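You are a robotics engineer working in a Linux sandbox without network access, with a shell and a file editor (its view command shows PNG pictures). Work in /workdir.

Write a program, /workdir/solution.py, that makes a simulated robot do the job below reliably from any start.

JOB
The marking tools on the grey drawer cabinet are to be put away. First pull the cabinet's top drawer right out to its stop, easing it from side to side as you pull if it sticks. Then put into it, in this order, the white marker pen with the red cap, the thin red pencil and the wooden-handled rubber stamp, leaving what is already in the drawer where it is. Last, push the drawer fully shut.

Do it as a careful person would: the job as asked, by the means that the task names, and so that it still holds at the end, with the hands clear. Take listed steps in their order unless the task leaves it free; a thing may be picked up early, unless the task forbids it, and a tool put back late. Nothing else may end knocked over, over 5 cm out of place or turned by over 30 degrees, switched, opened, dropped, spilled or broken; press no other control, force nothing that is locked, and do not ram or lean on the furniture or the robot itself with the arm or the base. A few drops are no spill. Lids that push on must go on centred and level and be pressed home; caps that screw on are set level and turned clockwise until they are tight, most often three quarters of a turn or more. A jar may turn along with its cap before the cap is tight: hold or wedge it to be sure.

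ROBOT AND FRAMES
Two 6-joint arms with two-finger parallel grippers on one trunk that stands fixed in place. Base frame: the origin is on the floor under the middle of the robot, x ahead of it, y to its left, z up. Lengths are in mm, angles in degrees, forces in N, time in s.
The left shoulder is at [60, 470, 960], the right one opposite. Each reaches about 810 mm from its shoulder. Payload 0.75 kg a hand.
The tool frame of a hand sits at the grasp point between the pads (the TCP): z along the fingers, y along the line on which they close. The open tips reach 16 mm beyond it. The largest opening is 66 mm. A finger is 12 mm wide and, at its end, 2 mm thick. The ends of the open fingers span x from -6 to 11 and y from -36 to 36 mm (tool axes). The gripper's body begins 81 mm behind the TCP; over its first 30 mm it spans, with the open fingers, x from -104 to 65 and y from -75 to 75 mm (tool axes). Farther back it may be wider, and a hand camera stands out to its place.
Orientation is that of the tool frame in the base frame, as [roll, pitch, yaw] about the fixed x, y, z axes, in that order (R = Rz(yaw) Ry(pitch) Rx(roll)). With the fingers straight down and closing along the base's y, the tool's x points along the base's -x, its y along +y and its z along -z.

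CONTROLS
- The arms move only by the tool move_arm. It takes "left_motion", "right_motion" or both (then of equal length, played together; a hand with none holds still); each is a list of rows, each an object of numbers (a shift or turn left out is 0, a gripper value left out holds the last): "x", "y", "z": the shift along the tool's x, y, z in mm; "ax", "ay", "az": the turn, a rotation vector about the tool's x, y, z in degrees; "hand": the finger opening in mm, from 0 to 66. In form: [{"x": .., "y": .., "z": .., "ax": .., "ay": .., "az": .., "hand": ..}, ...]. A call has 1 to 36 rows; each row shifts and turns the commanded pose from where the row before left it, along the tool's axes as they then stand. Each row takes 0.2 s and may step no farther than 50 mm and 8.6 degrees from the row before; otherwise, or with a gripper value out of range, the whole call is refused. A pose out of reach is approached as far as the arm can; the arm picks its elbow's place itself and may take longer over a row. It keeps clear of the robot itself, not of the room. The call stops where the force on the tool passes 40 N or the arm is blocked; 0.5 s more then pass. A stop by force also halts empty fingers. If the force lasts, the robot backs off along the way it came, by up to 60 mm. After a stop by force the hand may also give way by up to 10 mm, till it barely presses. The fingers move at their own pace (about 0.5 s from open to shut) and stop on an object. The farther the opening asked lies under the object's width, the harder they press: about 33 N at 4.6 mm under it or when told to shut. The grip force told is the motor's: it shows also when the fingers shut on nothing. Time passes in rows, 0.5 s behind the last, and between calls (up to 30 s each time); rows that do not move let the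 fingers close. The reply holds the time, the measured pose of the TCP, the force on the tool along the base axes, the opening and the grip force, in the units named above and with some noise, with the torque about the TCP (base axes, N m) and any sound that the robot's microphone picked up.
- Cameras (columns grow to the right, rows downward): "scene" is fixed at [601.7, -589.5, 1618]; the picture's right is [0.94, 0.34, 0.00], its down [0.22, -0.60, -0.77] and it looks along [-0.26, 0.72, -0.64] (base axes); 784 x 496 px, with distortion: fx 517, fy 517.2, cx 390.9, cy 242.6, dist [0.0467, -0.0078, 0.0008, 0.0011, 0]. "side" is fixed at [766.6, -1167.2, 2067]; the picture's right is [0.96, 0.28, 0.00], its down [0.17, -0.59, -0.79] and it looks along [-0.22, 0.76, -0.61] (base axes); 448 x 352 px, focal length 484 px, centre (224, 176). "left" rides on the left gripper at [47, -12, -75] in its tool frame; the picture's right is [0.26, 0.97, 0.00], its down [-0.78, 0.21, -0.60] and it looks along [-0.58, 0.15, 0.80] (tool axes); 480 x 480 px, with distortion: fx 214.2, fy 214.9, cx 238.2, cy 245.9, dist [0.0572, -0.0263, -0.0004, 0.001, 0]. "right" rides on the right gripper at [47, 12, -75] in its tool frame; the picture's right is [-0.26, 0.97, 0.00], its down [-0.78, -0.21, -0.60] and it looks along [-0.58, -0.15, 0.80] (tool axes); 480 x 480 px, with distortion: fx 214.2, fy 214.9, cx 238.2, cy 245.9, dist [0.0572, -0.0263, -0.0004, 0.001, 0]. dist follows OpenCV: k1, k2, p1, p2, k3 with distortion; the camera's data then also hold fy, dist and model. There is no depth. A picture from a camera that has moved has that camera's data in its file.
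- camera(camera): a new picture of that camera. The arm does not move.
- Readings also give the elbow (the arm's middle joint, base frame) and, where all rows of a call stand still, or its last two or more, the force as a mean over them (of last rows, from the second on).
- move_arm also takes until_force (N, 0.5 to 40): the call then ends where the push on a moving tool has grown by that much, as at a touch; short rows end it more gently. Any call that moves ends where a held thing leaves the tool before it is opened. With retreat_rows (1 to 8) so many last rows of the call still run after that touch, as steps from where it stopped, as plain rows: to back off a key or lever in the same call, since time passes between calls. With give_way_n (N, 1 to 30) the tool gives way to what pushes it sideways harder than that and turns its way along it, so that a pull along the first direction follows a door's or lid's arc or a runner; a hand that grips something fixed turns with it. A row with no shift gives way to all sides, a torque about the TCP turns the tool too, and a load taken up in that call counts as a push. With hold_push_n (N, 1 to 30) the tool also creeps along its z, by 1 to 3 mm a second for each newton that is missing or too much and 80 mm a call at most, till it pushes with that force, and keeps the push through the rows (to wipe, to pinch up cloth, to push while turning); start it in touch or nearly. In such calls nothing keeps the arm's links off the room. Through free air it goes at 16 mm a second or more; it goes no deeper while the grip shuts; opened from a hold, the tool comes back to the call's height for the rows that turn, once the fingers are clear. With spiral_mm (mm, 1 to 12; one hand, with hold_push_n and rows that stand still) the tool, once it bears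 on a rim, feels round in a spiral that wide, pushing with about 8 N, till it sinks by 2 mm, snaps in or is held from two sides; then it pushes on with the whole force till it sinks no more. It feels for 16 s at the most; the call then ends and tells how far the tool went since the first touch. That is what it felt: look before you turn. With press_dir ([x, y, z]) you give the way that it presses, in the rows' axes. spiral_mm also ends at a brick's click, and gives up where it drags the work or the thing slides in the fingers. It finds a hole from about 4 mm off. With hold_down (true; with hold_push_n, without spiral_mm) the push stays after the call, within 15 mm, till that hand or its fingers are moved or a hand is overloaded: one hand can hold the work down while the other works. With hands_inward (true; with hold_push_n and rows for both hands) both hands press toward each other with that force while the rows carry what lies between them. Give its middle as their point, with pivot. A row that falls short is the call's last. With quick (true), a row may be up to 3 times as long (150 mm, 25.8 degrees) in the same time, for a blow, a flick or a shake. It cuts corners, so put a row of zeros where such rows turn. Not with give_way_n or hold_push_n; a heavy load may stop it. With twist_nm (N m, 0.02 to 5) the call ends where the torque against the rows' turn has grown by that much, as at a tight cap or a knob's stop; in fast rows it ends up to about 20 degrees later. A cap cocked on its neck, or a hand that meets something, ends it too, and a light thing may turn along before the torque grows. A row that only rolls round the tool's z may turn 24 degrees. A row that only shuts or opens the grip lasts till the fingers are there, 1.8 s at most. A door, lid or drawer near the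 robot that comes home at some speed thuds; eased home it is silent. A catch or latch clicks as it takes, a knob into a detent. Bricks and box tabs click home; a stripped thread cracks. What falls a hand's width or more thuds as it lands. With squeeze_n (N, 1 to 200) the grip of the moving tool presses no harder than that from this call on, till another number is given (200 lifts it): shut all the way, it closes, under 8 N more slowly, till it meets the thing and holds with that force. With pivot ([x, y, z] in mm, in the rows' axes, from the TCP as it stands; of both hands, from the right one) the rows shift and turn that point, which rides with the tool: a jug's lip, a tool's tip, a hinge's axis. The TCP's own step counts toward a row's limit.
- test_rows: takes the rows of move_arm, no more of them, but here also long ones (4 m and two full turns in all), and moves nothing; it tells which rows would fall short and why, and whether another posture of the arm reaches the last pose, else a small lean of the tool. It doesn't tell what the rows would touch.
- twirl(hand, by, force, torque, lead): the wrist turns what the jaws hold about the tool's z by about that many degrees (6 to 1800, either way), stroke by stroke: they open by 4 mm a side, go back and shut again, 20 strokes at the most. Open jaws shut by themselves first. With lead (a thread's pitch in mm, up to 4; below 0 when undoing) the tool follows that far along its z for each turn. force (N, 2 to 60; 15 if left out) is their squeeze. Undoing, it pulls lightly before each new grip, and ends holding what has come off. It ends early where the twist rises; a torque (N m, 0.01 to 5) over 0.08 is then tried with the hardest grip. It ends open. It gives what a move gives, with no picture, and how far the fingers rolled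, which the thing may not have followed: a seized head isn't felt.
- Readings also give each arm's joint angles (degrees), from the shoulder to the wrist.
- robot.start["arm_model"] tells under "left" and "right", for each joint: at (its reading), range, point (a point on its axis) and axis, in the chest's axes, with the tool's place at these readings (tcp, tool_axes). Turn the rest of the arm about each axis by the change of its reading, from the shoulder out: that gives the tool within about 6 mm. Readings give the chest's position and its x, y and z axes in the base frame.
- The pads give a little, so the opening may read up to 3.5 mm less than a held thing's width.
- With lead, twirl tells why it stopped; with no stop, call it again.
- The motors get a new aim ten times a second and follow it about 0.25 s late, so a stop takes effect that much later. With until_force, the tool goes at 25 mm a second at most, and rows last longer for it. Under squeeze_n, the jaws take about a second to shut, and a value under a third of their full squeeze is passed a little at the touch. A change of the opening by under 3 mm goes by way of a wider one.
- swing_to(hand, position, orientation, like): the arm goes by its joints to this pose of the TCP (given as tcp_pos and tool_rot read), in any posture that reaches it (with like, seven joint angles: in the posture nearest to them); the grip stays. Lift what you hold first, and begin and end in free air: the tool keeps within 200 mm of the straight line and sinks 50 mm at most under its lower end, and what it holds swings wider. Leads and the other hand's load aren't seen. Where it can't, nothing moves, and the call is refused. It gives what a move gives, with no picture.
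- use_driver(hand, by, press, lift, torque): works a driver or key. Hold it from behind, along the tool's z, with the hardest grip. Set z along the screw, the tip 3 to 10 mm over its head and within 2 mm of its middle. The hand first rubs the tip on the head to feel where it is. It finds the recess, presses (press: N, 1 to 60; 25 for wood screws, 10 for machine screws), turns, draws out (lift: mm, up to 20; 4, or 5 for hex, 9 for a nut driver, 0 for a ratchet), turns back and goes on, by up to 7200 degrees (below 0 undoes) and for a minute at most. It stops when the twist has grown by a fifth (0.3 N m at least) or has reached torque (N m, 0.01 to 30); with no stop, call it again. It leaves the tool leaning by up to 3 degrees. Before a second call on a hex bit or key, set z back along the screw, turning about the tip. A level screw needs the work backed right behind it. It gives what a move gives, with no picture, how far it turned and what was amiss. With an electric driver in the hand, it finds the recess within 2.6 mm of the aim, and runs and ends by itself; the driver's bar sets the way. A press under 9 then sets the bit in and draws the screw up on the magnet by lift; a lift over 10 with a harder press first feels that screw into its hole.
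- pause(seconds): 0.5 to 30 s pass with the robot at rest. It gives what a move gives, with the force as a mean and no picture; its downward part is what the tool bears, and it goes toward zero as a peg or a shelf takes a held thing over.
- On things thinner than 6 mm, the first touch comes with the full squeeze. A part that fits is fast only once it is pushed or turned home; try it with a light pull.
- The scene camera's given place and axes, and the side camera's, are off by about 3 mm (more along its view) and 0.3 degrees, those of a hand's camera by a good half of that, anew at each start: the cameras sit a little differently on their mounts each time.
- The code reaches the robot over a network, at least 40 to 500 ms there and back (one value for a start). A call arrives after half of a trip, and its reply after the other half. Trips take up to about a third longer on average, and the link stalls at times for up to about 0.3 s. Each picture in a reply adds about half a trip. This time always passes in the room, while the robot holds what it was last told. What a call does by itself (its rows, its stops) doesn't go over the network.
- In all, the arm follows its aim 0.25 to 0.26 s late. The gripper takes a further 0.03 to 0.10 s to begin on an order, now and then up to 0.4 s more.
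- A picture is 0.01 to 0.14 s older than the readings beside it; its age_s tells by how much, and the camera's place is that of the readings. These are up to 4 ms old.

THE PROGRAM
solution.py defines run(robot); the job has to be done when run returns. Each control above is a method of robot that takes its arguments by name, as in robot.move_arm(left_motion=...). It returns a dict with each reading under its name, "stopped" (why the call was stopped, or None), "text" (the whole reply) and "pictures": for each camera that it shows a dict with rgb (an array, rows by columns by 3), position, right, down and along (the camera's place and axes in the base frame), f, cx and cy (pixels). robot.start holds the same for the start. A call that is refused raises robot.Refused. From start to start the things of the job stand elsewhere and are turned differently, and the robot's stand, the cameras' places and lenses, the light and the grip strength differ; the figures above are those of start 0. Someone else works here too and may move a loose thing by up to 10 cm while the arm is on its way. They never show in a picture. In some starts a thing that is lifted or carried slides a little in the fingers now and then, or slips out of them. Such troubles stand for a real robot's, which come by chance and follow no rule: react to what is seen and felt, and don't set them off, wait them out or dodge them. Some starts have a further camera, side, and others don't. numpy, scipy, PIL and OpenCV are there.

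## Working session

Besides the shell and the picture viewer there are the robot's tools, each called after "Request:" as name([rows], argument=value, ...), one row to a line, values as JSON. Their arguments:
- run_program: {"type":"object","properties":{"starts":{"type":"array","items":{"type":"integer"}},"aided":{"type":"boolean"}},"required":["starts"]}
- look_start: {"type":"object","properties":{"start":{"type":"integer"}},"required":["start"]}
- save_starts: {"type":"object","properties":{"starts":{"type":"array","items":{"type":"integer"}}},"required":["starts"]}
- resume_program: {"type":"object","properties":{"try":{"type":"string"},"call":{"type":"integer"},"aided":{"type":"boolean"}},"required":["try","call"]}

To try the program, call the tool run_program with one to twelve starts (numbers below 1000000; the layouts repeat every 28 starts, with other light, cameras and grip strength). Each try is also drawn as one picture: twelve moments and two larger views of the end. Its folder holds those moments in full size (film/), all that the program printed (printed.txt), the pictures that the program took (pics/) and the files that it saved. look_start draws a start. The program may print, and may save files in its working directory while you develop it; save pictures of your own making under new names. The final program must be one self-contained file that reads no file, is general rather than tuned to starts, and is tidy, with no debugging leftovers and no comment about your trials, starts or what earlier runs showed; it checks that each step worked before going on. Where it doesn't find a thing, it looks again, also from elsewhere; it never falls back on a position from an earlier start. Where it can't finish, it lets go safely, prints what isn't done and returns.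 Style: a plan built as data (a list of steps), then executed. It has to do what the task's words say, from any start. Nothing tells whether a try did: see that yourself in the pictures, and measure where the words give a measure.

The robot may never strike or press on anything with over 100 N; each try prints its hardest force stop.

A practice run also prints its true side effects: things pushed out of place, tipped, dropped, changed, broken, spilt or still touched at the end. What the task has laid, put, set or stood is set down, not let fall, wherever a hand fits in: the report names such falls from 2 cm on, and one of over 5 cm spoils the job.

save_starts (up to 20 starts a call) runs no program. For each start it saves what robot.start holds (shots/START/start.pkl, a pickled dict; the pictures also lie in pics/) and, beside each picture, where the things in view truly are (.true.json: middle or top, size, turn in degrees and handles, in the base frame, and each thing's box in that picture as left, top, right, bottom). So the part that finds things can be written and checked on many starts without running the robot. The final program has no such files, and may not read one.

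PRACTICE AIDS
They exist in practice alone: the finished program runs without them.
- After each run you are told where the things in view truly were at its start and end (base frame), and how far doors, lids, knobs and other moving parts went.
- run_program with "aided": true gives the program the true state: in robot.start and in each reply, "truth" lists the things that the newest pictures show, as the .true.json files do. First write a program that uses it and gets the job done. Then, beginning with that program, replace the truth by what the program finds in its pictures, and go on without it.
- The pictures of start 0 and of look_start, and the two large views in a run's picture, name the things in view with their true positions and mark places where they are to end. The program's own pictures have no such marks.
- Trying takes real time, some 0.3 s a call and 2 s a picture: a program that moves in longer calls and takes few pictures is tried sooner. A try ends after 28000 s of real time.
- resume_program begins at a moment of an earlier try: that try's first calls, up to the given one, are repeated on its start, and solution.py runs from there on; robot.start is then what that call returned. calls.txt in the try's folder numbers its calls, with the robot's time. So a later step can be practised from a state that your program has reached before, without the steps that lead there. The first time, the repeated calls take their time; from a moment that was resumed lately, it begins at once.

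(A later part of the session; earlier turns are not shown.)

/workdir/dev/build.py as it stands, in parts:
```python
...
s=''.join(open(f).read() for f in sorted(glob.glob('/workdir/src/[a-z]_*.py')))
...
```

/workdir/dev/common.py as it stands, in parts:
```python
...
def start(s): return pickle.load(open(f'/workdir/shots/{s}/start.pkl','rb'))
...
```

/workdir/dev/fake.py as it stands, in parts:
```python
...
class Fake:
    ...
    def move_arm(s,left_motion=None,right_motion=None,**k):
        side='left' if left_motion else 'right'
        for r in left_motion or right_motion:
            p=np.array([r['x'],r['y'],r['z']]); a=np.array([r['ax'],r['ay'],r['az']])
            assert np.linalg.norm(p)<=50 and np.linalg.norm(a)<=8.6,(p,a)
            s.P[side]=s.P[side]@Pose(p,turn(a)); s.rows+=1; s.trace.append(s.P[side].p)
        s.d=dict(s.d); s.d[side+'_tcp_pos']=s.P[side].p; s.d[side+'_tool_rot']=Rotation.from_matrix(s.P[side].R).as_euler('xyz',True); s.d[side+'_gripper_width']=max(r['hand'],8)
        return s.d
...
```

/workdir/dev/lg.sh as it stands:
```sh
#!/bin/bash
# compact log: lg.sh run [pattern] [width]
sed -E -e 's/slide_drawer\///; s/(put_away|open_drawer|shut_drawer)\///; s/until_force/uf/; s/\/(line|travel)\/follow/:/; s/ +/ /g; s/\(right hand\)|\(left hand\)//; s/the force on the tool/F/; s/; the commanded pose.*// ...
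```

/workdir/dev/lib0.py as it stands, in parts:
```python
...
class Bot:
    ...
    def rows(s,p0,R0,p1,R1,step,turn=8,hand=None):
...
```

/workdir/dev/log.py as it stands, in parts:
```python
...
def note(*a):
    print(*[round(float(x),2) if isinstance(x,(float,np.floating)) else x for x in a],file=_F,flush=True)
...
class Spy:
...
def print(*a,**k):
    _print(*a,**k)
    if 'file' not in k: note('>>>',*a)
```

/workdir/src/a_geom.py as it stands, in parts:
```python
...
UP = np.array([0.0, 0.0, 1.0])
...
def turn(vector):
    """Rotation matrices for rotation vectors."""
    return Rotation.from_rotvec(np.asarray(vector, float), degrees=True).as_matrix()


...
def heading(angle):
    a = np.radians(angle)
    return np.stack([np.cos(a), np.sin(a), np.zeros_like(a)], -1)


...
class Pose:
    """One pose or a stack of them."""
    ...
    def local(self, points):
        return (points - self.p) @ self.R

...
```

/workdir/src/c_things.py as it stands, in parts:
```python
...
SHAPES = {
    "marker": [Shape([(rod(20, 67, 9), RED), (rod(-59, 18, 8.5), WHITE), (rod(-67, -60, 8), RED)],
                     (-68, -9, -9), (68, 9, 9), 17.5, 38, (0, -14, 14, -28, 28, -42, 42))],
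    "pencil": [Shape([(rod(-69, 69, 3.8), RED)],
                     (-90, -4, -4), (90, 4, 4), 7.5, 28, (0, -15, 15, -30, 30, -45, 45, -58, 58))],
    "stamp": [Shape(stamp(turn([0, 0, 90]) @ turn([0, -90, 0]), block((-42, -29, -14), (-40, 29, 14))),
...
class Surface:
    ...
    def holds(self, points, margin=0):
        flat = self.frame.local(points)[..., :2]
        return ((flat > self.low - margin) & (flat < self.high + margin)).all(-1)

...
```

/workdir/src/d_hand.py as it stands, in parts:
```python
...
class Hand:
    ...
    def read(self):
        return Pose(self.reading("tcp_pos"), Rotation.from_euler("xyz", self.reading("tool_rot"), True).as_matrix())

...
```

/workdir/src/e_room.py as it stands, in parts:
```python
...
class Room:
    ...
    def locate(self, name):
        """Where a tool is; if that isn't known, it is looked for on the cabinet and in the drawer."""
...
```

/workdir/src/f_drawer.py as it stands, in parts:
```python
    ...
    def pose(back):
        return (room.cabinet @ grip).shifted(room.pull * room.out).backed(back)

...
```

View /workdir/runs/016_start48/film.png

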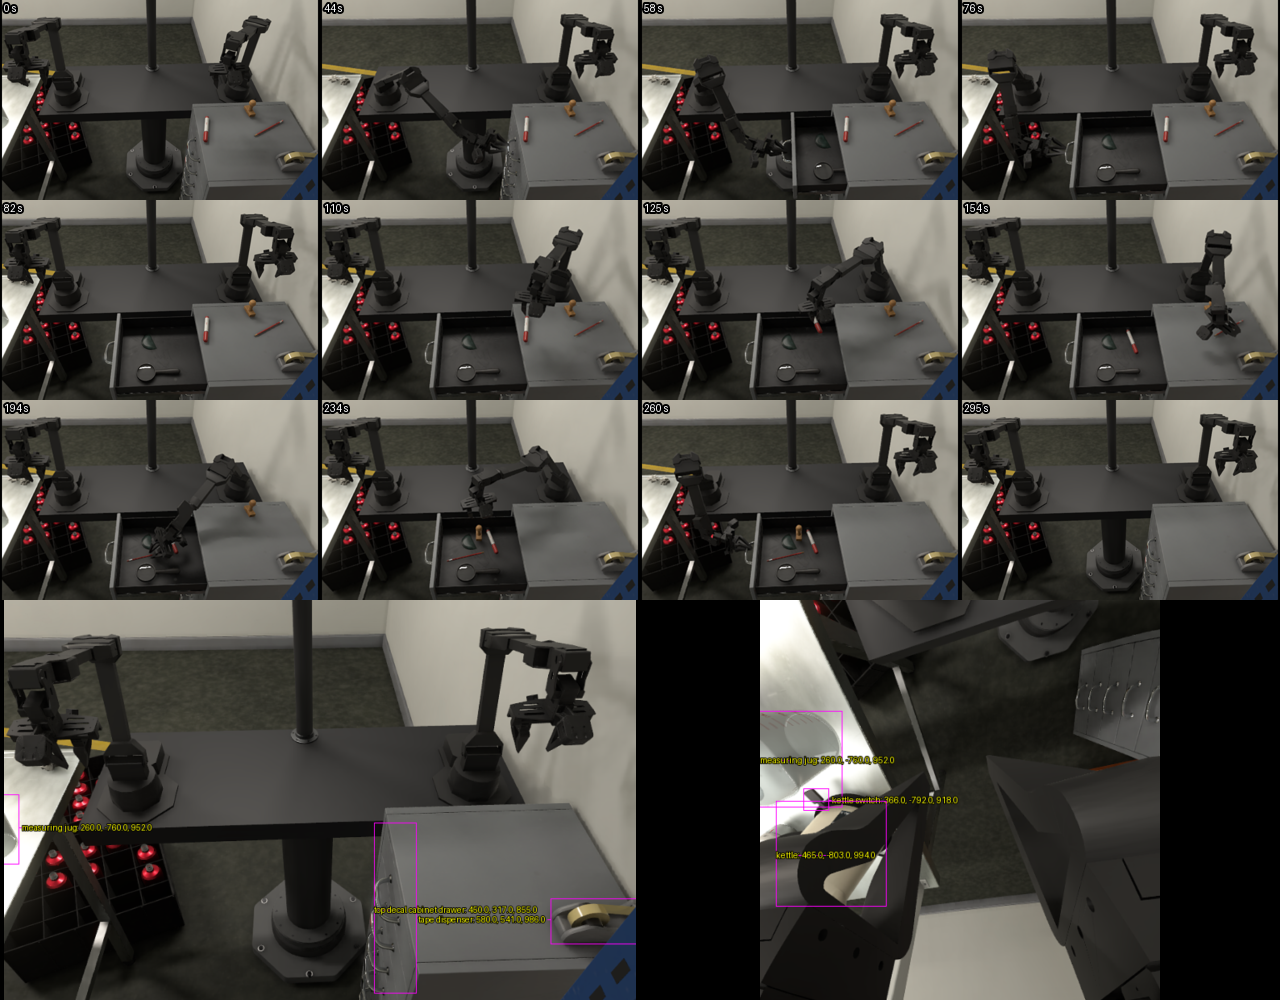

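```bash
cd /workdir; dev/lg.sh 016_start46 . 200 | awk '/done: put the marker/,/done: put the pencil/' | cut -c1-200 | head -50; dev/lg.sh 016_start46 'found|look' 160 | head -30
```

```text
>>> done: put the marker pen into the drawer
grasp pencil [0. 0. 12.] [0. 0. -1.] gap 4.2 slack 32.46 awk 0.0 47.36
 183.7 l go: n15 [365.2 271.9 1060.6] lag [-5.3 4.1 11.1] F [15.6 -9.2 4.9] w 27.7 dr None
 look16 l err [-7.2 -2.2 -10.4 3.4 -1.9 -0.] chg [4.3 1. -4. -0.2 1. 0.2 0.] sd [2.6 3.3 2.8 1.2 0.7 0.4 1.] 51 0.67 0.0
 found pencil 0 [-74.4 83.3 954.] q 0.81 s 0.99 vs truth 
 found stamp 0 [191.3 138.4 1012.] q -0.06 s 1.0 vs truth 
 found marker 0 [6.6 -131.8 837.] q 0.94 s 0.99 vs truth 
 scan 16 ['stamp', 'pencil', 'marker'] [[([171.0, 129.0], [18.0, 22.0]), ([170.0, 156.0], [20.0, 32.0]), ([167.0, 179.0], [26.0, 14.0]), ([169.0, 233.0], [22.0, 6.0]), ([162.0, 252.0], [36.0, 32.0]), 
 aim [4.1 -3.9 0.] -1.81
 187.7 l settle: n4 [368.1 268.2 1002.1] lag [0.9 -1.7 -2.3] F [2.8 0.8 7.6] w 27.7 dr None miss [3.1 -0.6 -2.1]
 188.8 l settle: n1 [371.1 267.3 999.7] lag [4.1 -3.7 4.5] F [-13.5 8.3 -4.7] w 27.7 dr None miss [0.1 0.3 0.3]
 look17 l err [-1.1 -0.6 -11.7 2.3 -0.4 0.1] chg [-0.9 -3.2 -0.3 -0.6 0.7 -1.4 0.] sd [2.9 1.7 1.9 0.9 0.4 0.4 1.] 41 0.61 0.0
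 found pencil 0 [-73.5 81.1 954.] q 0.78 s 1.0 vs truth 
 found stamp 1 [210.8 63.8 965.] q 0.16 s 1.0 vs truth 
 found marker 0 [3.3 -131.9 837.] q 0.9 s 0.74 vs truth 
 scan 17 ['stamp', 'pencil', 'marker'] [[([152.0, 66.0], [24.0, 20.0]), ([160.0, 92.0], [40.0, 32.0]), ([159.0, 124.0], [42.0, 32.0]), ([158.0, 156.0], [44.0, 32.0]), ([167.0, 179.0], [26.0, 14.0]), (
 aim [0.9 -2.2 0.] -0.76
 192.9 l settle: n2 [373.4 265.1 986.2] lag [-1.2 -1. -1.6] F [2. -0.9 6.8] w 27.7 dr None miss [-1.2 0.3 -0.2]
 194.3 l touch_down: n3 [371.6 265.3 971.1] lag [-0.4 -0.9 -1.6] F [2.7 -1.6 6.8] w 27.7 dr None miss [0.6 0.1 -0.1]
 195.4 l touch_down: n1 [372.4 264.8 967.2] lag [-0.5 0.6 -1.7] F [2.5 -1.4 7.5] w 27.7 dr None miss [-0.2 0.6 -0.2]
 196.4 l touch_down: n1 [371.9 265.5 963.2] lag [0.1 0. -1.7] F [1.3 -2.1 8.6] w 27.7 dr None miss [0.3 -0.1 -0.2]
 197.4 l touch_down: n1 [371.8 265.7 958.2] lag [0.2 -0.1 -0.7] F [1.6 -1.4 6.4] w 27.7 dr None miss [0.4 -0.3 0.8]
 198.4 l touch_down: n1 [372.6 265.3 956.] lag [-0.6 0.3 -2.5] F [4.3 -3. 13.4] w 27.4 dr None miss [-0.4 0.1 -1.]
 199.4 l touch_down: n1 [372.8 265.1 955.8] lag [-0.9 0.5 -6.3] F [5.4 -3.1 22.3] w 26.9 dr None miss [-0.6 0.3 -4.8]  touch [0.6 -0.3 -10.2]
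 200.5 l pick_up/touch_down n1 [372.6 265.4 956.1] lag [0.9 -1.5 7.5] F [-0.2 1.5 -2.1] w 27.7 dr None
 202.0 l pick_up/set_opening n2 [372.6 265.3 966.3] lag [0.9 -1.4 7.5] F [9. -5.2 5.2] w 6.2 dr None
 203.8 l pick_up: n5 [371.3 265.8 995.5] lag [2.4 -0.5 18.1] F [0.7 -0.3 -9.8] w 6.2 dr None miss [1.2 -0.4 0.8]
place [-84. -124. 832.] [0. 0. -1.] [0. 0. -45.] slack 31.83
 207.5 l go: n10 [359.4 61. 981.9] lag [1.5 -3.9 6.6] F [-14.3 18.7 -7.5] w 6.2 dr None
 look18 l err [-2. -3.8 -1.7 1.6 0.3 -1.3] chg [-3.4 4.7 -3.3 -0.1 -4.4 2. -1.3] sd [0.3 1.4 0.7 0.4 0.2 0.1 0.6] 168 0.82 0.82
 210.3 l settle: n6 [362.6 60.5 877.1] lag [0.2 -1.1 1.] F [3. -5.2 6.3] w 6.2 dr None miss [-1.8 -0.1 0.9]
 look19 l err [-4.9 1.9 -4.6 1.1 -4.2 1.1] chg [-0.7 0. 0.2 -0.2 0. -0.6 -0.] sd [1.4 3.1 2.1 1. 0.8 0.5 1.] 19 0.54 0.54
 212.2 l settle: n1 [359.4 58.5 859.6] lag [-1. -1.5 1.2] F [2.7 -4. 6.2] w 6.2 dr None miss [1.4 1.9 0.4]
 213.7 l touch_down: n3 [361.4 60.4 848.6] lag [1.7 0.7 1.4] F [0.7 -3. 6.3] w 6.2 dr None miss [-0.6 -0. 0.4]
 214.7 l touch_down: n1 [361.6 60.5 845.6] lag [-0.1 -0.5 0.4] F [4.3 -3.7 6.2] w 6.2 dr None miss [-0.8 -0.1 -0.6]
 215.7 l touch_down: n1 [361.6 60.3 842.5] lag [-1.7 -1.6 -0.4] F [3.6 -4.4 9.] w 6.2 dr None miss [-0.8 0.1 -1.5]
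 216.8 l touch_down: n1 [361.9 60.1 841.8] lag [-2.5 -1.8 -3.7] F [9.5 -10.9 17.2] w 5.6 dr None miss [-1.1 0.3 -4.8]  touch [1.1 -0.3 -2.2]
 217.8 l set_down/touch_down n1 [362. 60. 841.9] lag [2.9 -3.3 12.6] F [9.8 -13.5 6.] w 5.6 dr None
 219.3 l set_down/set_opening n2 [366.9 63.5 842.2] lag [-2. -6.8 12.3] F [11.5 -12. 5.] w 27.2 dr None
 221.4 l set_down: n6 [366.5 63.7 866.2] lag [3.4 -6. 30.6] F [-0.9 1.7 -8.9] w 27.4 dr None miss [0.4 -0.2 6.]
 223.5 l set_down: n6 [359.7 60.3 980.5] lag [-0.1 -2. 18.9] F [-8.2 11.4 -8.6] w 27.4 dr None miss [1.1 0.1 3.3]
 look20 l err [-4.8 1.9 -4.5 1.1 -4.1 1.1] chg [-0.1 -0.5 -0.1 0.1 -0. 0.5 -0.6] sd [0.7 1.4 0.9 0.4 0.2 0.1 0.7] 159 0.77 0.81
 found marker 0 [17.8 -124.6 837.] q 0.91 s 0.62 vs truth 
 found pencil 0 [-82.6 -130.2 832.] q 0.84 s 1.0 vs truth 
 scan 20 ['stamp', 'marker', 'pencil'] [[([152.0, 66.0], [24.0, 20.0]), ([160.0, 92.0], [40.0, 32.0]), ([159.0, 124.0], [42.0, 32.0]), ([158.0, 156.0], [44.0, 32.0]), ([167.0, 179.0], [26.0, 14.0]), (
>>> done: put the pencil into the drawer
 found marker 0 [107.4 52.6 959.] q 0.53 s 1.0 vs truth 
 found pencil 0 [-72.8 85. 954.] q 0.26 s 1.0 vs truth 
 found stamp 0 [-31.7 131.8 1012.] q 0.59 s 1.0 vs truth 
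 found marker 0 [107.6 54.2 959.] q 0.78 s 1.0 vs truth 
 found pencil 0 [-70.4 86.9 954.] q 0.79 s 1.0 vs truth 
 found stamp 0 [-32.3 135.7 1012.] q 0.74 s 1.0 vs truth 
 look3 l err [0. 0. 0. 0. 0. 0.] chg [-0.8 -4.6 7.2 1.8 -5.7 0.9 0.] sd [1.4 4.6 2.9 0.8 0.3 0.2 1.] 128 0.6 0.0
 found marker 0 [8. 86.4 959.] q -0.27 s 0.73 vs truth 
 found pencil 0 [-71.7 86.7 954.] q 0.85 s 1.0 vs truth 
 found stamp 0 [-33.8 136.8 1012.] q 0.8 s 1.0 vs truth 
 look4 r err [0. 0. 0. 0. 0. 0.] chg [-12.9 -2.4 -3. -1.6 -1.4 1.7 0.] sd [3.8 0.6 0.4 0.2 0.2 0.4 4.] 164 0.61 0.0
 look5 r err [-12.9 -2.4 -3. -1.6 -1.4 1.7] chg [-1. 0.8 -0.2 -0.2 -0.1 -0.1 0.] sd [2.7 0.4 0.3 0.2 0.2 0.3 4.] 118 0.49 0.0
 look6 r err [-13.4 -1.5 -3.1 -1.8 -1.4 1.5] chg [-6.7 -1.4 -3.4 -0.8 0.5 1.7 2.6] sd [3.6 1.4 0.3 0.1 0.1 0.3 1.5] 220 0.84 0.76
 found marker 0 [107.5 54.3 959.] q 0.79 s 1.0 vs truth 
 found pencil 0 [-71.2 86.9 954.] q 0.8 s 1.0 vs truth 
 found stamp 0 [-32.5 135.8 1012.] q 0.75 s 1.0 vs truth 
 found marker 0 [107.1 52.5 959.] q 0.56 s 1.0 vs truth 
 found pencil 0 [-71.8 85.3 954.] q 0.23 s 1.0 vs truth 
 found stamp 0 [-32.2 133.3 1012.] q 0.63 s 1.0 vs truth 
 look9 l err [-0.8 -4.6 7.2 1.8 -5.7 0.9] chg [-1.8 3.7 1.1 3.7 1.8 1.7 -0.] sd [1.3 1.1 0.5 0.2 0.2 0.1 1.] 177 0.73 0.72
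 found marker 0 [107.9 53.9 959.] q 0.84 s 0.93 vs truth 
 found pencil 0 [-94.7 86.6 954.] q 0.39 s 1.0 vs truth 
 found stamp 0 [-31.3 137. 1012.] q 0.83 s 1.0 vs truth 
 look10 l err [-2.4 0.2 6.6 5.2 -2.6 2.2] chg [0.7 -4.1 -2.3 -1.7 -1.7 0.4 0.2] sd [1.2 0.9 0.6 0.2 0.2 0.1 0.8] 245 0.71 0.7
>>> done: look at the top and into the drawer
 look11 l err [-0.8 -3.9 2.1 1.8 -3.3 2.] chg [-7. 0.7 -9. 3.8 2.1 0.5 0.] sd [1.6 1.2 1.3 0.2 0.2 0.2 1.] 143 0.87 0.75
 found marker 0 [106.1 55.3 959.] q 0.88 s 1.0 vs truth 
 found pencil 0 [-78.6 87.3 954.] q 0.72 s 0.32 vs truth 
 found stamp 0 [-34.6 124.9 1012.] q 0.63 s 0.08 vs truth 
 look12 l err [-7.5 -2. -7.5 5. -0.2 1.7] chg [-2.9 -0.4 -1.4 0.1 -0. -0.6 -0.] sd [1.5 1.7 1. 0.2 0.2 0.2 1.] 100 0.82 0.81
```

```bash
cd /workdir; cat > dev/mv.py <<'E'
# mv.py RUN... : did a tool move on the top between the first scan and its pick?
import pickle,sys,numpy as np,os
for run in sys.argv[1:]:
    try: raw=pickle.load(open(f'{run}/log.pkl','rb'))
    except Exception as e: continue
    out=[]
    for n in ('marker','pencil','stamp'):
        P=[e['tools'][n][1] for e in raw if n in e.get('tools',{}) and e['tools'][n][1][2]>940]
        if P: out.append(f"{n} {np.linalg.norm(P[-1]-P[0]):.0f}/{max(np.linalg.norm(p-P[0]) for p in P):.0f}")
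    print(os.path.basename(run),*out)
E
python dev/mv.py runs/01[3-6]*
```

```text
013_start17 marker 3/3 pencil 11/13 stamp 8/8
013_start2 marker 6/6 pencil 5/6 stamp 5/22
013_start25 marker 2/2 pencil 10/10 stamp 3/7
013_start9 marker 1/1 pencil 2/2 stamp 4/4
014_start3 marker 2/2 pencil 4/5 stamp 4/4
014_start37 marker 3/3 pencil 11/11 stamp 7/57
014_start4 marker 3/5 pencil 7/7 stamp 7/7
014_start5 marker 3/3 pencil 3/3 stamp 7/7
014_start6 marker 4/4 pencil 9/9 stamp 10/11
014_start9 marker 2/2 pencil 3/4 stamp 60/60
015_start10 marker 1/1 pencil 7/7 stamp 3/3
015_start12 marker 1/1 pencil 5/5 stamp 4/6
015_start13 marker 2/2 pencil 9/10 stamp 2/4
015_start14 marker 7/11 pencil 3/4 stamp 1/2
015_start15 marker 0/2 pencil 9/9 stamp 1/4
015_start7 marker 2/2 pencil 5/6 stamp 4/5
015_start8 marker 4/4 pencil 9/9 stamp 1/16
015_start9 marker 2/2 pencil 19/19 stamp 1/8
016_start44 marker 3/3 pencil 6/17 stamp 6/6
016_start46 marker 4/4 pencil 6/8 stamp 8/8
016_start47 marker 7/7 pencil 6/11 stamp 4/4
016_start48 marker 4/4 pencil 5/5 stamp 4/10
016_start49 marker 2/5 pencil 3/3 stamp 5/5
016_start50 marker 4/4 pencil 4/4 stamp 9/11
```

Request:
run_program(starts=[51,52,54,55,100003,250017,512345,777001], aided=false)

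```text
start 51: the program ran to its end; ended at 298 s after 136 calls; force stops 1, the hardest at 40 N; side effects: none; picture: runs/017_start51/film.png
truly, at the start (base frame, mm): top decal cabinet drawer middle [500.0, 317.0, 855.0], slid to 0.0 (shut 0.0, open 365.0); marker pen middle [591.0, 340.0, 959.0], turned -95.0 degrees; pencil middle [454.0, 555.0, 954.0], turned -82.0 degrees; rubber stamp middle [403.0, 335.0, 988.0], turned 80.0 degrees; measuring jug middle [310.0, -760.0, 952.0], turned -130.0 degrees; kettle lid middle [525.0, -777.0, 1095.0], turned to -0.0 degrees (shut 0.0, open 82.0); kettle switch middle [416.0, -792.0, 918.0], turned to 0.0 degrees (shut 0.0, open 14.0); kettle middle [515.0, -803.0, 994.0], turned -110.0 degrees
truly, at the end (base frame, mm): top decal cabinet drawer middle [500.0, 317.0, 855.0], slid to 0.0 (shut 0.0, open 365.0); marker pen middle [498.0, 433.0, 837.0], turned -44.0 degrees; pencil middle [465.0, 398.0, 832.0], turned 136.0 degrees; rubber stamp middle [396.0, 495.0, 867.0], turned -165.0 degrees; measuring jug middle [310.0, -760.0, 952.0], turned -130.0 degrees; large rubber squeegee middle [424.0, 328.0, 831.0], turned -70.0 degrees; tape dispenser middle [630.0, 560.0, 986.0], turned -90.0 degrees; kettle switch middle [416.0, -792.0, 918.0], turned to 0.0 degrees (shut 0.0, open 14.0); wad of backing paper middle [21.0, -722.0, 898.0], turned -90.0 degrees
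truly, parts that move: top decal cabinet drawer slides from 0 (shut) to 365 (open) mm: 0 at the start, 0 to 365 on the way, 0 at the end; kettle lid turns from 0 (shut) to 82 (open) degrees: -0 at the start, -0 to -0 on the way, -0 at the end; kettle switch turns from 0 (shut) to 14 (open) degrees: 0 at the start, 0 to 0 on the way, 0 at the end; second decal cabinet drawer slides from 0 (shut) to 365 (open) mm: 0 at the start, 0 to 0 on the way, 0 at the end; third decal cabinet drawer slides from 0 (shut) to 365 (open) mm: 0 at the start, 0 to 0 on the way, 0 at the end; fourth decal cabinet drawer slides from 0 (shut) to 365 (open) mm: 0 at the start, 0 to 0 on the way, 0 at the end
done: find the cabinet and the tools
done: pull the top drawer out to its stop
done: look at the top and into the drawer
done: share out the room in the drawer
done: put the marker pen into the drawer
done: put the pencil into the drawer
done: put the rubber stamp into the drawer
done: push the drawer shut

start 52: the program ran to its end; ended at 312 s after 140 calls; force stops 1, the hardest at 40 N; side effects: none; picture: runs/017_start52/film.png
truly, at the start (base frame, mm): top decal cabinet drawer middle [500.0, 317.0, 855.0], slid to 0.0 (shut 0.0, open 365.0); marker pen middle [469.0, 275.0, 959.0], turned -70.0 degrees; pencil middle [395.0, 522.0, 954.0], turned -178.0 degrees; rubber stamp middle [357.0, 247.0, 988.0], turned 174.0 degrees; measuring jug middle [310.0, -760.0, 952.0], turned -130.0 degrees; kettle lid middle [525.0, -777.0, 1095.0], turned to -0.0 degrees (shut 0.0, open 82.0); tape dispenser middle [598.0, 500.0, 986.0], turned -90.0 degrees; kettle switch middle [416.0, -792.0, 918.0], turned to 0.0 degrees (shut 0.0, open 14.0); kettle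 middle [515.0, -803.0, 994.0], turned -110.0 degrees
truly, at the end (base frame, mm): top decal cabinet drawer middle [500.0, 317.0, 855.0], slid to -0.0 (shut 0.0, open 365.0); marker pen middle [505.0, 479.0, 837.0], turned 30.0 degrees; pencil middle [454.0, 388.0, 832.0], turned 130.0 degrees; rubber stamp middle [396.0, 507.0, 867.0], turned 168.0 degrees; measuring jug middle [310.0, -760.0, 952.0], turned -130.0 degrees; tape dispenser middle [598.0, 500.0, 986.0], turned -90.0 degrees; kettle lid middle [525.0, -777.0, 1095.0], turned to -0.0 degrees (shut 0.0, open 82.0); large rubber squeegee middle [424.0, 328.0, 831.0], turned -70.0 degrees; kettle switch middle [416.0, -792.0, 918.0], turned to 0.0 degrees (shut 0.0, open 14.0); kettle middle [515.0, -803.0, 994.0], turned -110.0 degrees; wad of backing paper middle [21.0, -722.0, 898.0], turned -90.0 degrees
truly, parts that move: top decal cabinet drawer slides from 0 (shut) to 365 (open) mm: 0 at the start, 0 to 365 on the way, -0 at the end; kettle lid turns from 0 (shut) to 82 (open) degrees: -0 at the start, -0 to -0 on the way, -0 at the end; kettle switch turns from 0 (shut) to 14 (open) degrees: 0 at the start, 0 to 0 on the way, 0 at the end; second decal cabinet drawer slides from 0 (shut) to 365 (open) mm: 0 at the start, 0 to 0 on the way, 0 at the end; third decal cabinet drawer slides from 0 (shut) to 365 (open) mm: 0 at the start, 0 to 0 on the way, 0 at the end; fourth decal cabinet drawer slides from 0 (shut) to 365 (open) mm: 0 at the start, 0 to 0 on the way, 0 at the end
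done: find the cabinet and the tools
done: pull the top drawer out to its stop
done: look at the top and into the drawer
done: share out the room in the drawer
done: put the marker pen into the drawer
done: put the pencil into the drawer
done: put the rubber stamp into the drawer
done: push the drawer shut

start 54: the program ran to its end; ended at 292 s after 136 calls; force stops 1, the hardest at 40 N; side effects: none; picture: runs/017_start54/film.png
truly, at the start (base frame, mm): top decal cabinet drawer middle [500.0, 317.0, 855.0], slid to 0.0 (shut 0.0, open 365.0); marker pen middle [570.0, 246.0, 959.0], turned 50.0 degrees; pencil middle [397.0, 420.0, 954.0], turned -139.0 degrees; rubber stamp middle [397.0, 211.0, 988.0], turned 118.0 degrees; measuring jug middle [310.0, -760.0, 952.0], turned -130.0 degrees; kettle lid middle [525.0, -777.0, 1095.0], turned to -0.0 degrees (shut 0.0, open 82.0); tape dispenser middle [653.0, 500.0, 986.0], turned -90.0 degrees; second decal cabinet drawer middle [500.0, 317.0, 742.0], slid to 0.0 (shut 0.0, open 365.0); kettle switch middle [416.0, -792.0, 918.0], turned to 0.0 degrees (shut 0.0, open 14.0); kettle middle [515.0, -803.0, 994.0], turned -110.0 degrees
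truly, at the end (base frame, mm): top decal cabinet drawer middle [500.0, 317.0, 855.0], slid to 0.3 (shut 0.0, open 365.0); marker pen middle [486.0, 435.0, 837.0], turned -29.0 degrees; pencil middle [449.0, 390.0, 832.0], turned -44.0 degrees; rubber stamp middle [389.0, 394.0, 867.0], turned -44.0 degrees; measuring jug middle [310.0, -760.0, 952.0], turned -130.0 degrees; kettle lid middle [525.0, -777.0, 1095.0], turned to -0.0 degrees (shut 0.0, open 82.0); large rubber squeegee middle [424.0, 328.0, 831.0], turned -70.0 degrees; kettle switch middle [416.0, -792.0, 918.0], turned to 0.0 degrees (shut 0.0, open 14.0); tape dispenser middle [653.0, 500.0, 986.0], turned -90.0 degrees; kettle middle [515.0, -803.0, 994.0], turned -110.0 degrees
truly, parts that move: top decal cabinet drawer slides from 0 (shut) to 365 (open) mm: 0 at the start, 0 to 365 on the way, 0.3 at the end; kettle lid turns from 0 (shut) to 82 (open) degrees: -0 at the start, -0 to -0 on the way, -0 at the end; second decal cabinet drawer slides from 0 (shut) to 365 (open) mm: 0 at the start, 0 to 0 on the way, 0 at the end; kettle switch turns from 0 (shut) to 14 (open) degrees: 0 at the start, 0 to 0 on the way, 0 at the end; third decal cabinet drawer slides from 0 (shut) to 365 (open) mm: 0 at the start, 0 to 0 on the way, 0 at the end; fourth decal cabinet drawer slides from 0 (shut) to 365 (open) mm: 0 at the start, 0 to 0 on the way, 0 at the end
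done: find the cabinet and the tools
done: pull the top drawer out to its stop
done: look at the top and into the drawer
done: share out the room in the drawer
done: put the marker pen into the drawer
done: put the pencil into the drawer
done: put the rubber stamp into the drawer
done: push the drawer shut

start 55: the program ran to its end; ended at 326 s after 139 calls; force stops 1, the hardest at 40 N; side effects: none; picture: runs/017_start55/film.png
truly, at the start (base frame, mm): top decal cabinet drawer middle [500.0, 317.0, 855.0], slid to 0.0 (shut 0.0, open 365.0); marker pen middle [573.0, 298.0, 959.0], turned 16.0 degrees; pencil middle [485.0, 509.0, 954.0], turned -124.0 degrees; rubber stamp middle [371.0, 226.0, 988.0], turned 79.0 degrees; measuring jug middle [310.0, -760.0, 952.0], turned -130.0 degrees; kettle lid middle [525.0, -777.0, 1095.0], turned to -0.0 degrees (shut 0.0, open 82.0); second decal cabinet drawer middle [500.0, 317.0, 742.0], slid to 0.0 (shut 0.0, open 365.0); kettle switch middle [416.0, -792.0, 918.0], turned to 0.0 degrees (shut 0.0, open 14.0); tape dispenser middle [630.0, 540.0, 986.0], turned -90.0 degrees; kettle middle [515.0, -803.0, 994.0], turned -110.0 degrees
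truly, at the end (base frame, mm): top decal cabinet drawer middle [500.0, 317.0, 855.0], slid to -0.0 (shut 0.0, open 365.0); marker pen middle [515.0, 480.0, 837.0], turned 32.0 degrees; pencil middle [472.0, 391.0, 832.0], turned 121.0 degrees; rubber stamp middle [399.0, 497.0, 867.0], turned -138.0 degrees; measuring jug middle [310.0, -760.0, 952.0], turned -130.0 degrees; large rubber squeegee middle [424.0, 328.0, 831.0], turned -70.0 degrees; tape dispenser middle [630.0, 540.0, 986.0], turned -90.0 degrees; kettle switch middle [416.0, -792.0, 918.0], turned to 0.0 degrees (shut 0.0, open 14.0); kettle middle [515.0, -803.0, 994.0], turned -110.0 degrees
truly, parts that move: top decal cabinet drawer slides from 0 (shut) to 365 (open) mm: 0 at the start, 0 to 365 on the way, -0 at the end; kettle lid turns from 0 (shut) to 82 (open) degrees: -0 at the start, -0 to -0 on the way, -0 at the end; second decal cabinet drawer slides from 0 (shut) to 365 (open) mm: 0 at the start, 0 to 0 on the way, 0 at the end; kettle switch turns from 0 (shut) to 14 (open) degrees: 0 at the start, 0 to 0 on the way, 0 at the end; third decal cabinet drawer slides from 0 (shut) to 365 (open) mm: 0 at the start, 0 to 0 on the way, 0 at the end; fourth decal cabinet drawer slides from 0 (shut) to 365 (open) mm: 0 at the start, 0 to 0 on the way, 0 at the end
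done: find the cabinet and the tools
done: pull the top drawer out to its stop
done: look at the top and into the drawer
done: share out the room in the drawer
done: put the marker pen into the drawer
done: put the pencil into the drawer
done: put the rubber stamp into the drawer
done: push the drawer shut

start 100003: the program ran to its end; ended at 280 s after 131 calls; force stops 1, the hardest at 40 N; side effects: none; picture: runs/017_start100003/film.png
truly, at the start (base frame, mm): top decal cabinet drawer middle [500.0, 317.0, 855.0], slid to 0.0 (shut 0.0, open 365.0); marker pen middle [515.0, 253.0, 959.0], turned -51.0 degrees; pencil middle [463.0, 523.0, 954.0], turned 144.0 degrees; rubber stamp middle [370.0, 251.0, 988.0], turned -45.0 degrees; measuring jug middle [310.0, -760.0, 952.0], turned -130.0 degrees; kettle lid middle [525.0, -777.0, 1095.0], turned to -0.0 degrees (shut 0.0, open 82.0); second decal cabinet drawer middle [500.0, 317.0, 742.0], slid to 0.0 (shut 0.0, open 365.0); kettle switch middle [416.0, -792.0, 918.0], turned to 0.0 degrees (shut 0.0, open 14.0); tape dispenser middle [630.0, 538.0, 986.0], turned -90.0 degrees; kettle middle [515.0, -803.0, 994.0], turned -110.0 degrees
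truly, at the end (base frame, mm): top decal cabinet drawer middle [500.0, 317.0, 855.0], slid to -0.0 (shut 0.0, open 365.0); marker pen middle [483.0, 453.0, 837.0], turned -61.0 degrees; pencil middle [417.0, 448.0, 832.0], turned 134.0 degrees; rubber stamp middle [374.0, 385.0, 867.0], turned -123.0 degrees; measuring jug middle [310.0, -760.0, 952.0], turned -130.0 degrees; large rubber squeegee middle [424.0, 328.0, 831.0], turned -70.0 degrees; tape dispenser middle [630.0, 538.0, 986.0], turned -90.0 degrees; kettle switch middle [416.0, -792.0, 918.0], turned to 0.0 degrees (shut 0.0, open 14.0)
truly, parts that move: top decal cabinet drawer slides from 0 (shut) to 365 (open) mm: 0 at the start, 0 to 365 on the way, -0 at the end; kettle lid turns from 0 (shut) to 82 (open) degrees: -0 at the start, -0 to -0 on the way, -0 at the end; second decal cabinet drawer slides from 0 (shut) to 365 (open) mm: 0 at the start, 0 to 0 on the way, 0 at the end; kettle switch turns from 0 (shut) to 14 (open) degrees: 0 at the start, 0 to 0 on the way, 0 at the end; third decal cabinet drawer slides from 0 (shut) to 365 (open) mm: 0 at the start, 0 to 0 on the way, 0 at the end; fourth decal cabinet drawer slides from 0 (shut) to 365 (open) mm: 0 at the start, 0 to 0 on the way, 0 at the end
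done: find the cabinet and the tools
done: pull the top drawer out to its stop
done: look at the top and into the drawer
done: share out the room in the drawer
done: put the marker pen into the drawer
done: put the pencil into the drawer
done: put the rubber stamp into the drawer
done: push the drawer shut

start 250017: the program ran to its end; ended at 321 s after 135 calls; force stops 1, the hardest at 40 N; side effects: none; picture: runs/017_start250017/film.png
truly, at the start (base frame, mm): top decal cabinet drawer middle [500.0, 317.0, 855.0], slid to 0.0 (shut 0.0, open 365.0); marker pen middle [617.0, 266.0, 959.0], turned -99.0 degrees; pencil middle [515.0, 366.0, 954.0], turned -2.0 degrees; rubber stamp middle [439.0, 272.0, 988.0], turned -163.0 degrees; measuring jug middle [310.0, -760.0, 952.0], turned -130.0 degrees; kettle lid middle [525.0, -777.0, 1095.0], turned to -0.0 degrees (shut 0.0, open 82.0); kettle switch middle [416.0, -792.0, 918.0], turned to 0.0 degrees (shut 0.0, open 14.0); kettle middle [515.0, -803.0, 994.0], turned -110.0 degrees
truly, at the end (base frame, mm): top decal cabinet drawer middle [500.0, 317.0, 855.0], slid to -0.0 (shut 0.0, open 365.0); marker pen middle [493.0, 398.0, 838.0], turned -75.0 degrees; pencil middle [424.0, 461.0, 832.0], turned -135.0 degrees; rubber stamp middle [397.0, 499.0, 867.0], turned 42.0 degrees; measuring jug middle [310.0, -760.0, 952.0], turned -130.0 degrees; large rubber squeegee middle [424.0, 328.0, 831.0], turned -70.0 degrees; kettle lid middle [525.0, -777.0, 1095.0], turned to -0.0 degrees (shut 0.0, open 82.0); kettle switch middle [416.0, -792.0, 918.0], turned to 0.0 degrees (shut 0.0, open 14.0); wad of backing paper middle [21.0, -722.0, 898.0], turned -90.0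 degrees; kettle middle [515.0, -803.0, 994.0], turned -110.0 degrees; tape dispenser middle [689.0, 500.0, 986.0], turned -90.0 degrees
truly, parts that move: top decal cabinet drawer slides from 0 (shut) to 365 (open) mm: 0 at the start, 0 to 365 on the way, -0 at the end; kettle lid turns from 0 (shut) to 82 (open) degrees: -0 at the start, -0 to -0 on the way, -0 at the end; kettle switch turns from 0 (shut) to 14 (open) degrees: 0 at the start, 0 to 0 on the way, 0 at the end; second decal cabinet drawer slides from 0 (shut) to 365 (open) mm: 0 at the start, 0 to 0 on the way, 0 at the end; third decal cabinet drawer slides from 0 (shut) to 365 (open) mm: 0 at the start, 0 to 0 on the way, 0 at the end; fourth decal cabinet drawer slides from 0 (shut) to 365 (open) mm: 0 at the start, 0 to 0 on the way, 0 at the end
done: find the cabinet and the tools
done: pull the top drawer out to its stop
done: look at the top and into the drawer
done: share out the room in the drawer
done: put the marker pen into the drawer
done: put the pencil into the drawer
done: put the rubber stamp into the drawer
done: push the drawer shut

start 512345: the program ran to its end; ended at 289 s after 133 calls; force stops 1, the hardest at 40 N; side effects: none; picture: runs/017_start512345/film.png
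truly, at the start (base frame, mm): top decal cabinet drawer middle [500.0, 317.0, 855.0], slid to 0.0 (shut 0.0, open 365.0); marker pen middle [363.0, 216.0, 959.0], turned -162.0 degrees; pencil middle [377.0, 487.0, 954.0], turned -21.0 degrees; rubber stamp middle [322.0, 392.0, 988.0], turned 175.0 degrees; measuring jug middle [310.0, -760.0, 952.0], turned -130.0 degrees; kettle lid middle [525.0, -777.0, 1095.0], turned to -0.0 degrees (shut 0.0, open 82.0); tape dispenser middle [630.0, 558.0, 986.0], turned -90.0 degrees; second decal cabinet drawer middle [500.0, 317.0, 742.0], slid to 0.0 (shut 0.0, open 365.0); kettle switch middle [416.0, -792.0, 918.0], turned to 0.0 degrees (shut 0.0, open 14.0); kettle middle [515.0, -803.0, 994.0], turned -110.0 degrees
truly, at the end (base frame, mm): top decal cabinet drawer middle [500.0, 317.0, 855.0], slid to -0.0 (shut 0.0, open 365.0); marker pen middle [514.0, 448.0, 836.0], turned 120.0 degrees; pencil middle [444.0, 458.0, 832.0], turned -60.0 degrees; rubber stamp middle [392.0, 450.0, 867.0], turned 29.0 degrees; measuring jug middle [310.0, -760.0, 952.0], turned -130.0 degrees; kettle lid middle [525.0, -777.0, 1095.0], turned to -0.0 degrees (shut 0.0, open 82.0); large rubber squeegee middle [424.0, 328.0, 831.0], turned -70.0 degrees; tape dispenser middle [630.0, 558.0, 986.0], turned -90.0 degrees; kettle switch middle [416.0, -792.0, 918.0], turned to 0.0 degrees (shut 0.0, open 14.0); kettle middle [515.0, -803.0, 994.0], turned -110.0 degrees; wad of backing paper middle [21.0, -722.0, 898.0], turned -90.0 degrees
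truly, parts that move: top decal cabinet drawer slides from 0 (shut) to 365 (open) mm: 0 at the start, 0 to 365 on the way, -0 at the end; kettle lid turns from 0 (shut) to 82 (open) degrees: -0 at the start, -0 to -0 on the way, -0 at the end; second decal cabinet drawer slides from 0 (shut) to 365 (open) mm: 0 at the start, 0 to 0 on the way, 0 at the end; kettle switch turns from 0 (shut) to 14 (open) degrees: 0 at the start, 0 to 0 on the way, 0 at the end; third decal cabinet drawer slides from 0 (shut) to 365 (open) mm: 0 at the start, 0 to 0 on the way, 0 at the end; fourth decal cabinet drawer slides from 0 (shut) to 365 (open) mm: 0 at the start, 0 to 0 on the way, 0 at the end
done: find the cabinet and the tools
done: pull the top drawer out to its stop
done: look at the top and into the drawer
done: share out the room in the drawer
done: put the marker pen into the drawer
done: put the pencil into the drawer
done: put the rubber stamp into the drawer
done: push the drawer shut

start 777001: the program ran to its end; ended at 320 s after 134 calls; force stops 2, the hardest at 40 N; side effects: none; picture: runs/017_start777001/film.png
truly, at the start (base frame, mm): top decal cabinet drawer middle [500.0, 317.0, 855.0], slid to 0.0 (shut 0.0, open 365.0); marker pen middle [363.0, 216.0, 959.0], turned -162.0 degrees; pencil middle [377.0, 487.0, 954.0], turned -21.0 degrees; rubber stamp middle [322.0, 392.0, 988.0], turned 175.0 degrees; measuring jug middle [310.0, -760.0, 952.0], turned -130.0 degrees; kettle lid middle [525.0, -777.0, 1095.0], turned to -0.0 degrees (shut 0.0, open 82.0); kettle middle [515.0, -803.0, 994.0], turned -110.0 degrees
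truly, at the end (base frame, mm): top decal cabinet drawer middle [500.0, 317.0, 855.0], slid to 0.0 (shut 0.0, open 365.0); marker pen middle [505.0, 438.0, 837.0], turned 120.0 degrees; pencil middle [443.0, 431.0, 832.0], turned -61.0 degrees; rubber stamp middle [407.0, 391.0, 867.0], turned 32.0 degrees; measuring jug middle [310.0, -760.0, 952.0], turned -130.0 degrees; large rubber squeegee middle [424.0, 328.0, 831.0], turned -70.0 degrees; kettle lid middle [525.0, -777.0, 1095.0], turned to -0.0 degrees (shut 0.0, open 82.0); tape dispenser middle [630.0, 558.0, 986.0], turned -90.0 degrees; kettle switch middle [416.0, -792.0, 918.0], turned to 0.0 degrees (shut 0.0, open 14.0); kettle middle [515.0, -803.0, 994.0], turned -110.0 degrees
truly, parts that move: top decal cabinet drawer slides from 0 (shut) to 365 (open) mm: 0 at the start, 0 to 365 on the way, 0 at the end; kettle lid turns from 0 (shut) to 82 (open) degrees: -0 at the start, -0 to -0 on the way, -0 at the end; second decal cabinet drawer slides from 0 (shut) to 365 (open) mm: 0 at the start, 0 to 0 on the way, 0 at the end; third decal cabinet drawer slides from 0 (shut) to 365 (open) mm: 0 at the start, 0 to 0 on the way, 0 at the end; fourth decal cabinet drawer slides from 0 (shut) to 365 (open) mm: 0 at the start, 0 to 0 on the way, 0 at the end; kettle switch turns from 0 (shut) to 14 (open) degrees: 0 at the start, 0 to 0 on the way, 0 at the end
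done: find the cabinet and the tools
done: pull the top drawer out to its stop
done: look at the top and into the drawer
done: share out the room in the drawer
done: put the marker pen into the drawer
done: put the pencil into the drawer
done: put the rubber stamp into the drawer
done: push the drawer shut
```

```bash
cd /workdir; python - <<'E'
import glob,re,os
for d in sorted(glob.glob('runs/01[5-7]_*')):
    L=open(d+'/log.txt').read().split('>>> done: pull')[0]
    o=re.findall(r'^out ([\d.-]+) ([\d.-]+)',L,re.M)
    side=bool(glob.glob(d+'/pics/*side*'))
    print(os.path.basename(d),'side' if side else 'NO  ',' '.join(f'{float(a):.0f}:{float(b):.0f}' for a,b in o))
E
dev/br.sh 017_start777001 017_start250017 017_start55 2>/dev/null; grep -h -o "heard:[^\n]*" runs/01[5-7]*/log.txt | cut -c1-30 | sort | uniq -c
```

```text
015_start10 side 67:3 136:4 206:4 274:5 343:6 354:8 358:6 362:6 364:7 364:10 364:13
015_start12 side 68:2 137:3 207:3 276:4 345:3 356:4 360:3 362:3 365:3 365:6 365:9
015_start13 side 67:3 136:4 205:4 275:4 345:4 356:4 359:4 362:4 365:4 368:3 369:6 369:9
015_start14 side 68:3 136:4 204:7 274:6 341:8 355:8 360:6 363:7 365:7 366:9 366:12
015_start15 side 68:3 137:3 207:3 275:5 345:4 355:4 360:3 363:3 364:5 364:7 364:10
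015_start7 side 66:4 137:3 206:4 276:3 344:4 356:4 360:3 363:3 364:5 364:8
015_start8 side 65:5 136:4 205:4 277:2 345:3 356:3 359:4 362:4 364:4 364:7 365:10
015_start9 side 29:7 38:5 102:5 171:5 242:5 311:5 354:7 359:5 362:5 364:5 365:8 365:11
016_start44 side 66:4 135:5 204:5 273:6 340:8 356:8 360:7 365:5 366:7 366:10
016_start46 side 68:2 137:3 206:4 274:5 342:6 356:6 360:5 364:4 366:5 366:8 366:11
016_start47 side 67:4 135:6 204:6 273:7 342:6 357:5 363:2 366:2 366:4 366:7
016_start48 side 67:3 137:4 205:5 274:6 341:7 356:7 359:7 362:7 365:7 366:9 367:12 367:14
016_start49 side 68:2 138:2 208:2 276:3 345:4 356:3 361:2 364:2 365:3 365:6 366:8
016_start50 side 65:6 135:5 203:7 273:6 341:7 356:7 361:4 362:7 363:9
017_start100003 side 68:2 138:2 207:3 276:3 345:4 354:5 358:5 361:5 362:7 362:9
017_start250017 side 67:4 137:4 207:3 277:2 346:2 356:2 360:1 362:2 362:5 362:8
017_start51 side 65:5 135:5 203:7 275:4 345:3 354:5 360:2 363:2 363:4 364:7
017_start512345 side 67:3 137:2 208:1 279:0 346:2 356:3 358:3 364:-0 364:3 364:5
017_start52 side 67:3 137:3 207:3 277:3 347:2 355:4 359:2 362:2 364:3 364:6 365:8
017_start54 side 68:2 137:3 207:3 277:3 345:3 355:4 359:3 362:3 364:4 366:5 366:8
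017_start55 side 66:4 136:5 206:5 272:8 342:7 355:8 361:4 364:5 364:7 364:10
017_start777001 side 65:5 135:5 205:5 274:6 342:6 357:5 360:5 362:5 364:7 364:10 364:12
== 017_start777001
 |0s L0
 stroke r 365.0 w8.8 |80.7s L3
 |108.6s L5
stamp [-0.1 0.3 -0.9] gap 35.4 slack 14.19 awk 1.67 58.54pencil [0.2 -0.1 -1.] gap 15.94 slack 42.52 awk 0.67 56.55 |108.6s L5
marker [0.3 0.1 -0.9] gap 33.95 slack 40.94 awk 1.33 55.06 T3.3 w15.7 place [6. -114. 837.] T0.9 |161.9s L10
pencil [0.2 -0.1 -1.] gap 15.98 slack 39.97 awk 1.74 51.2 T2.9 w6.3 place [-54. -114. 832.] T2.8 |207.2s L15
stamp [-0.1 0.3 -0.9] gap 35.4 slack 13.59 awk 1.67 57.64 w24.8 place [-94. -154. 890.] T-1.9 |252.8s L20
 stroke r 0.0 w7.7 <302.2 slide_drawer heard: click stopped in row 2 (right hand): F 40 N> <304.6 slide_drawer stopped in row 2 (right hand): F 40 N> |310.4s L23
== 017_start250017
 |0s L0
 stroke r 365.0 w9.2 |83.6s L3
 |110.3s L5
stamp [0. 0. -1.] gap 36.0 slack 25.07 awk 0.0 60.27pencil [0. 0. -1.] gap 20.42 slack 28.53 awk 0.0 59.08 |110.3s L5
marker [0.2 -0.5 -0.8] gap 21.54 slack 13.95 awk 9.11 48.15 T-0.5 w15.6 place [-4. -154. 837.] T0.1 |164.3s L10
pencil [0. 0. -1.] gap 25.85 slack 15.33 awk 2.14 57.29 T-3.2 w6.0 place [-74. -94. 832.] T0.3 |214.6s L15
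stamp [0. 0. -1.] gap 36.0 slack 21.53 awk 0.0 61.87 w24.6 place [-104. -54. 890.] T-1.9 |259.1s L20
 stroke r 0.0 w8.4 <308.1 slide_drawer stopped in row 2 (right hand): F 40 N> |314.1s L23
== 017_start55
 |35.6s L1
 stroke r 365.0 w9.1 |104.8s L4
 |131.2s L6
stamp [0.1 0.1 -1.] gap 33.81 slack 30.26 awk 0.83 60.12pencil [0. 0. -1.] gap 24.03 slack 34.98 awk 0.0 58.16 |131.2s L6
marker [0.6 0.2 -0.8] gap 17.88 slack 27.2 awk 2.67 56.5 T4. w15.6 place [16. -64. 837.] T1.5 |183.4s L11
pencil [0.2 0.3 -0.9] gap 36.0 slack 45.78 awk 1.33 47.21 T3.7 w5.5 place [-34. -164. 832.] T1.3 |225.8s L16
stamp [0. 0. -1.] gap 36.0 slack 24.62 awk 0.0 61.64 w24.4 place [-104. -54. 890.] T-1.8 |268.7s L21
 stroke r 0.0 w8.5 <314.3 slide_drawer stopped in row 2 (right hand): F 40 N> |319.9s L24
     19 heard: click
      3 heard: click stopped i
```

```bash
cd /workdir; cat dev/build.py; echo; ls shots | wc -l; for d in shots/*; do ls $d/pics/*side*.png >/dev/null 2>&1 || echo -n "$d "; done; echo
cat > dev/fault.py <<'E'
# practice only: stand-ins for slips and moved things, to exercise the recovery code
import traceback as _tb
_FAULTS={}
def _setup(robot):
    rng=np.random.default_rng(int(abs(sum(robot.start['left_contact_force'])*1000+robot.start['right_tcp_pos'][0]*77))+FAULT_SEED)
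    for n in SHAPES: _FAULTS[n]=[(str(rng.choice(FAULT_KINDS[n])),float(rng.random()))]
    _S['rng']=rng; note('>>> FAULTS',{n:[(k,round(f,2)) for k,f in v] for n,v in _FAULTS.items()})
def _move_arm(s,**k):
    room=_S.get('room'); who=[f.name for f in _tb.extract_stack()]
    key=[x for x in k if x.endswith('_motion')][0]; rows=k[key]
    if room and room.held and _FAULTS[room.held[0]]:
        kind,f=_FAULTS[room.held[0]][0]
        if (kind=='lift' and 'pick_up' in who) or (kind=='carry' and 'travel' in who) or (kind=='lower' and 'settle' in who):
            _FAULTS[room.held[0]].pop(0); n=int(f*len(rows))+1
            r=s._r.move_arm(**{key:rows[:n]})
            note('>>> SLIP',room.held[0],kind,room.cabinet.local(np.array(r[key[:-6]+'tcp_pos'])))
            s._r.move_arm(**{key:[{'hand':room.held[1].shape.width+10}]*3})
            r=dict(s._r.move_arm(**{key:[{'hand':0}]})); r['stopped']='slip'; return r
    return s._r.move_arm(**k)
Spy.move_arm=_move_arm
_pick=pick_up
def pick_up(room,hand,name):
    if _FAULTS[name] and _FAULTS[name][0][0]=='moved':
        f=_FAULTS[name].pop(0)[1]; t=room.locate(name); rng=_S['rng']
        for _ in range(50):
            p=t.pose.p+heading(rng.uniform(0,360))*(30+70*f)
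            if room.top.holds(p,-40): break
        t.pose=Pose(p,turn(UP*rng.uniform(-30,30))@t.pose.R); note('>>> MOVED',name,30+70*f)
    _pick(room,hand,name)
_run2=run
def run(robot):
    _setup(robot)
    if NO_SIDE: robot.start['pictures'].pop('side',None)
    _run2(robot)
E
```

```text
import sys,glob,re
# usage: build.py final | dev [extra.py]
s=''.join(open(f).read() for f in sorted(glob.glob('/workdir/src/[a-z]_*.py')))
if sys.argv[1]=='final':
    s=''.join(l for l in s.splitlines(True) if not l.rstrip().endswith('#DEV'))
else:
    s+='\n'+''.join(open(f).read() for f in sys.argv[2:])+open('/workdir/dev/log.py').read()
open('/workdir/solution.py','w').write(s); compile(s,'solution.py','exec'); print(len(s.splitlines()),'lines')

28
```

```bash
cd /workdir; python - <<'E'
s=open('dev/build.py').read()
s=s.replace("else:\n","elif sys.argv[1]=='fault':\n    s+='\\n'+open('/workdir/dev/log.py').read()+sys.argv[2]+'\\n'+open('/workdir/dev/fault.py').read()\nelse:\n")
open('dev/build.py','w').write(s)
E
python dev/build.py fault "FAULT_SEED=1; NO_SIDE=True; FAULT_KINDS={n:['lift','carry','carry','lower','moved'] for n in SHAPES}"
```

```text
1812 lines
```

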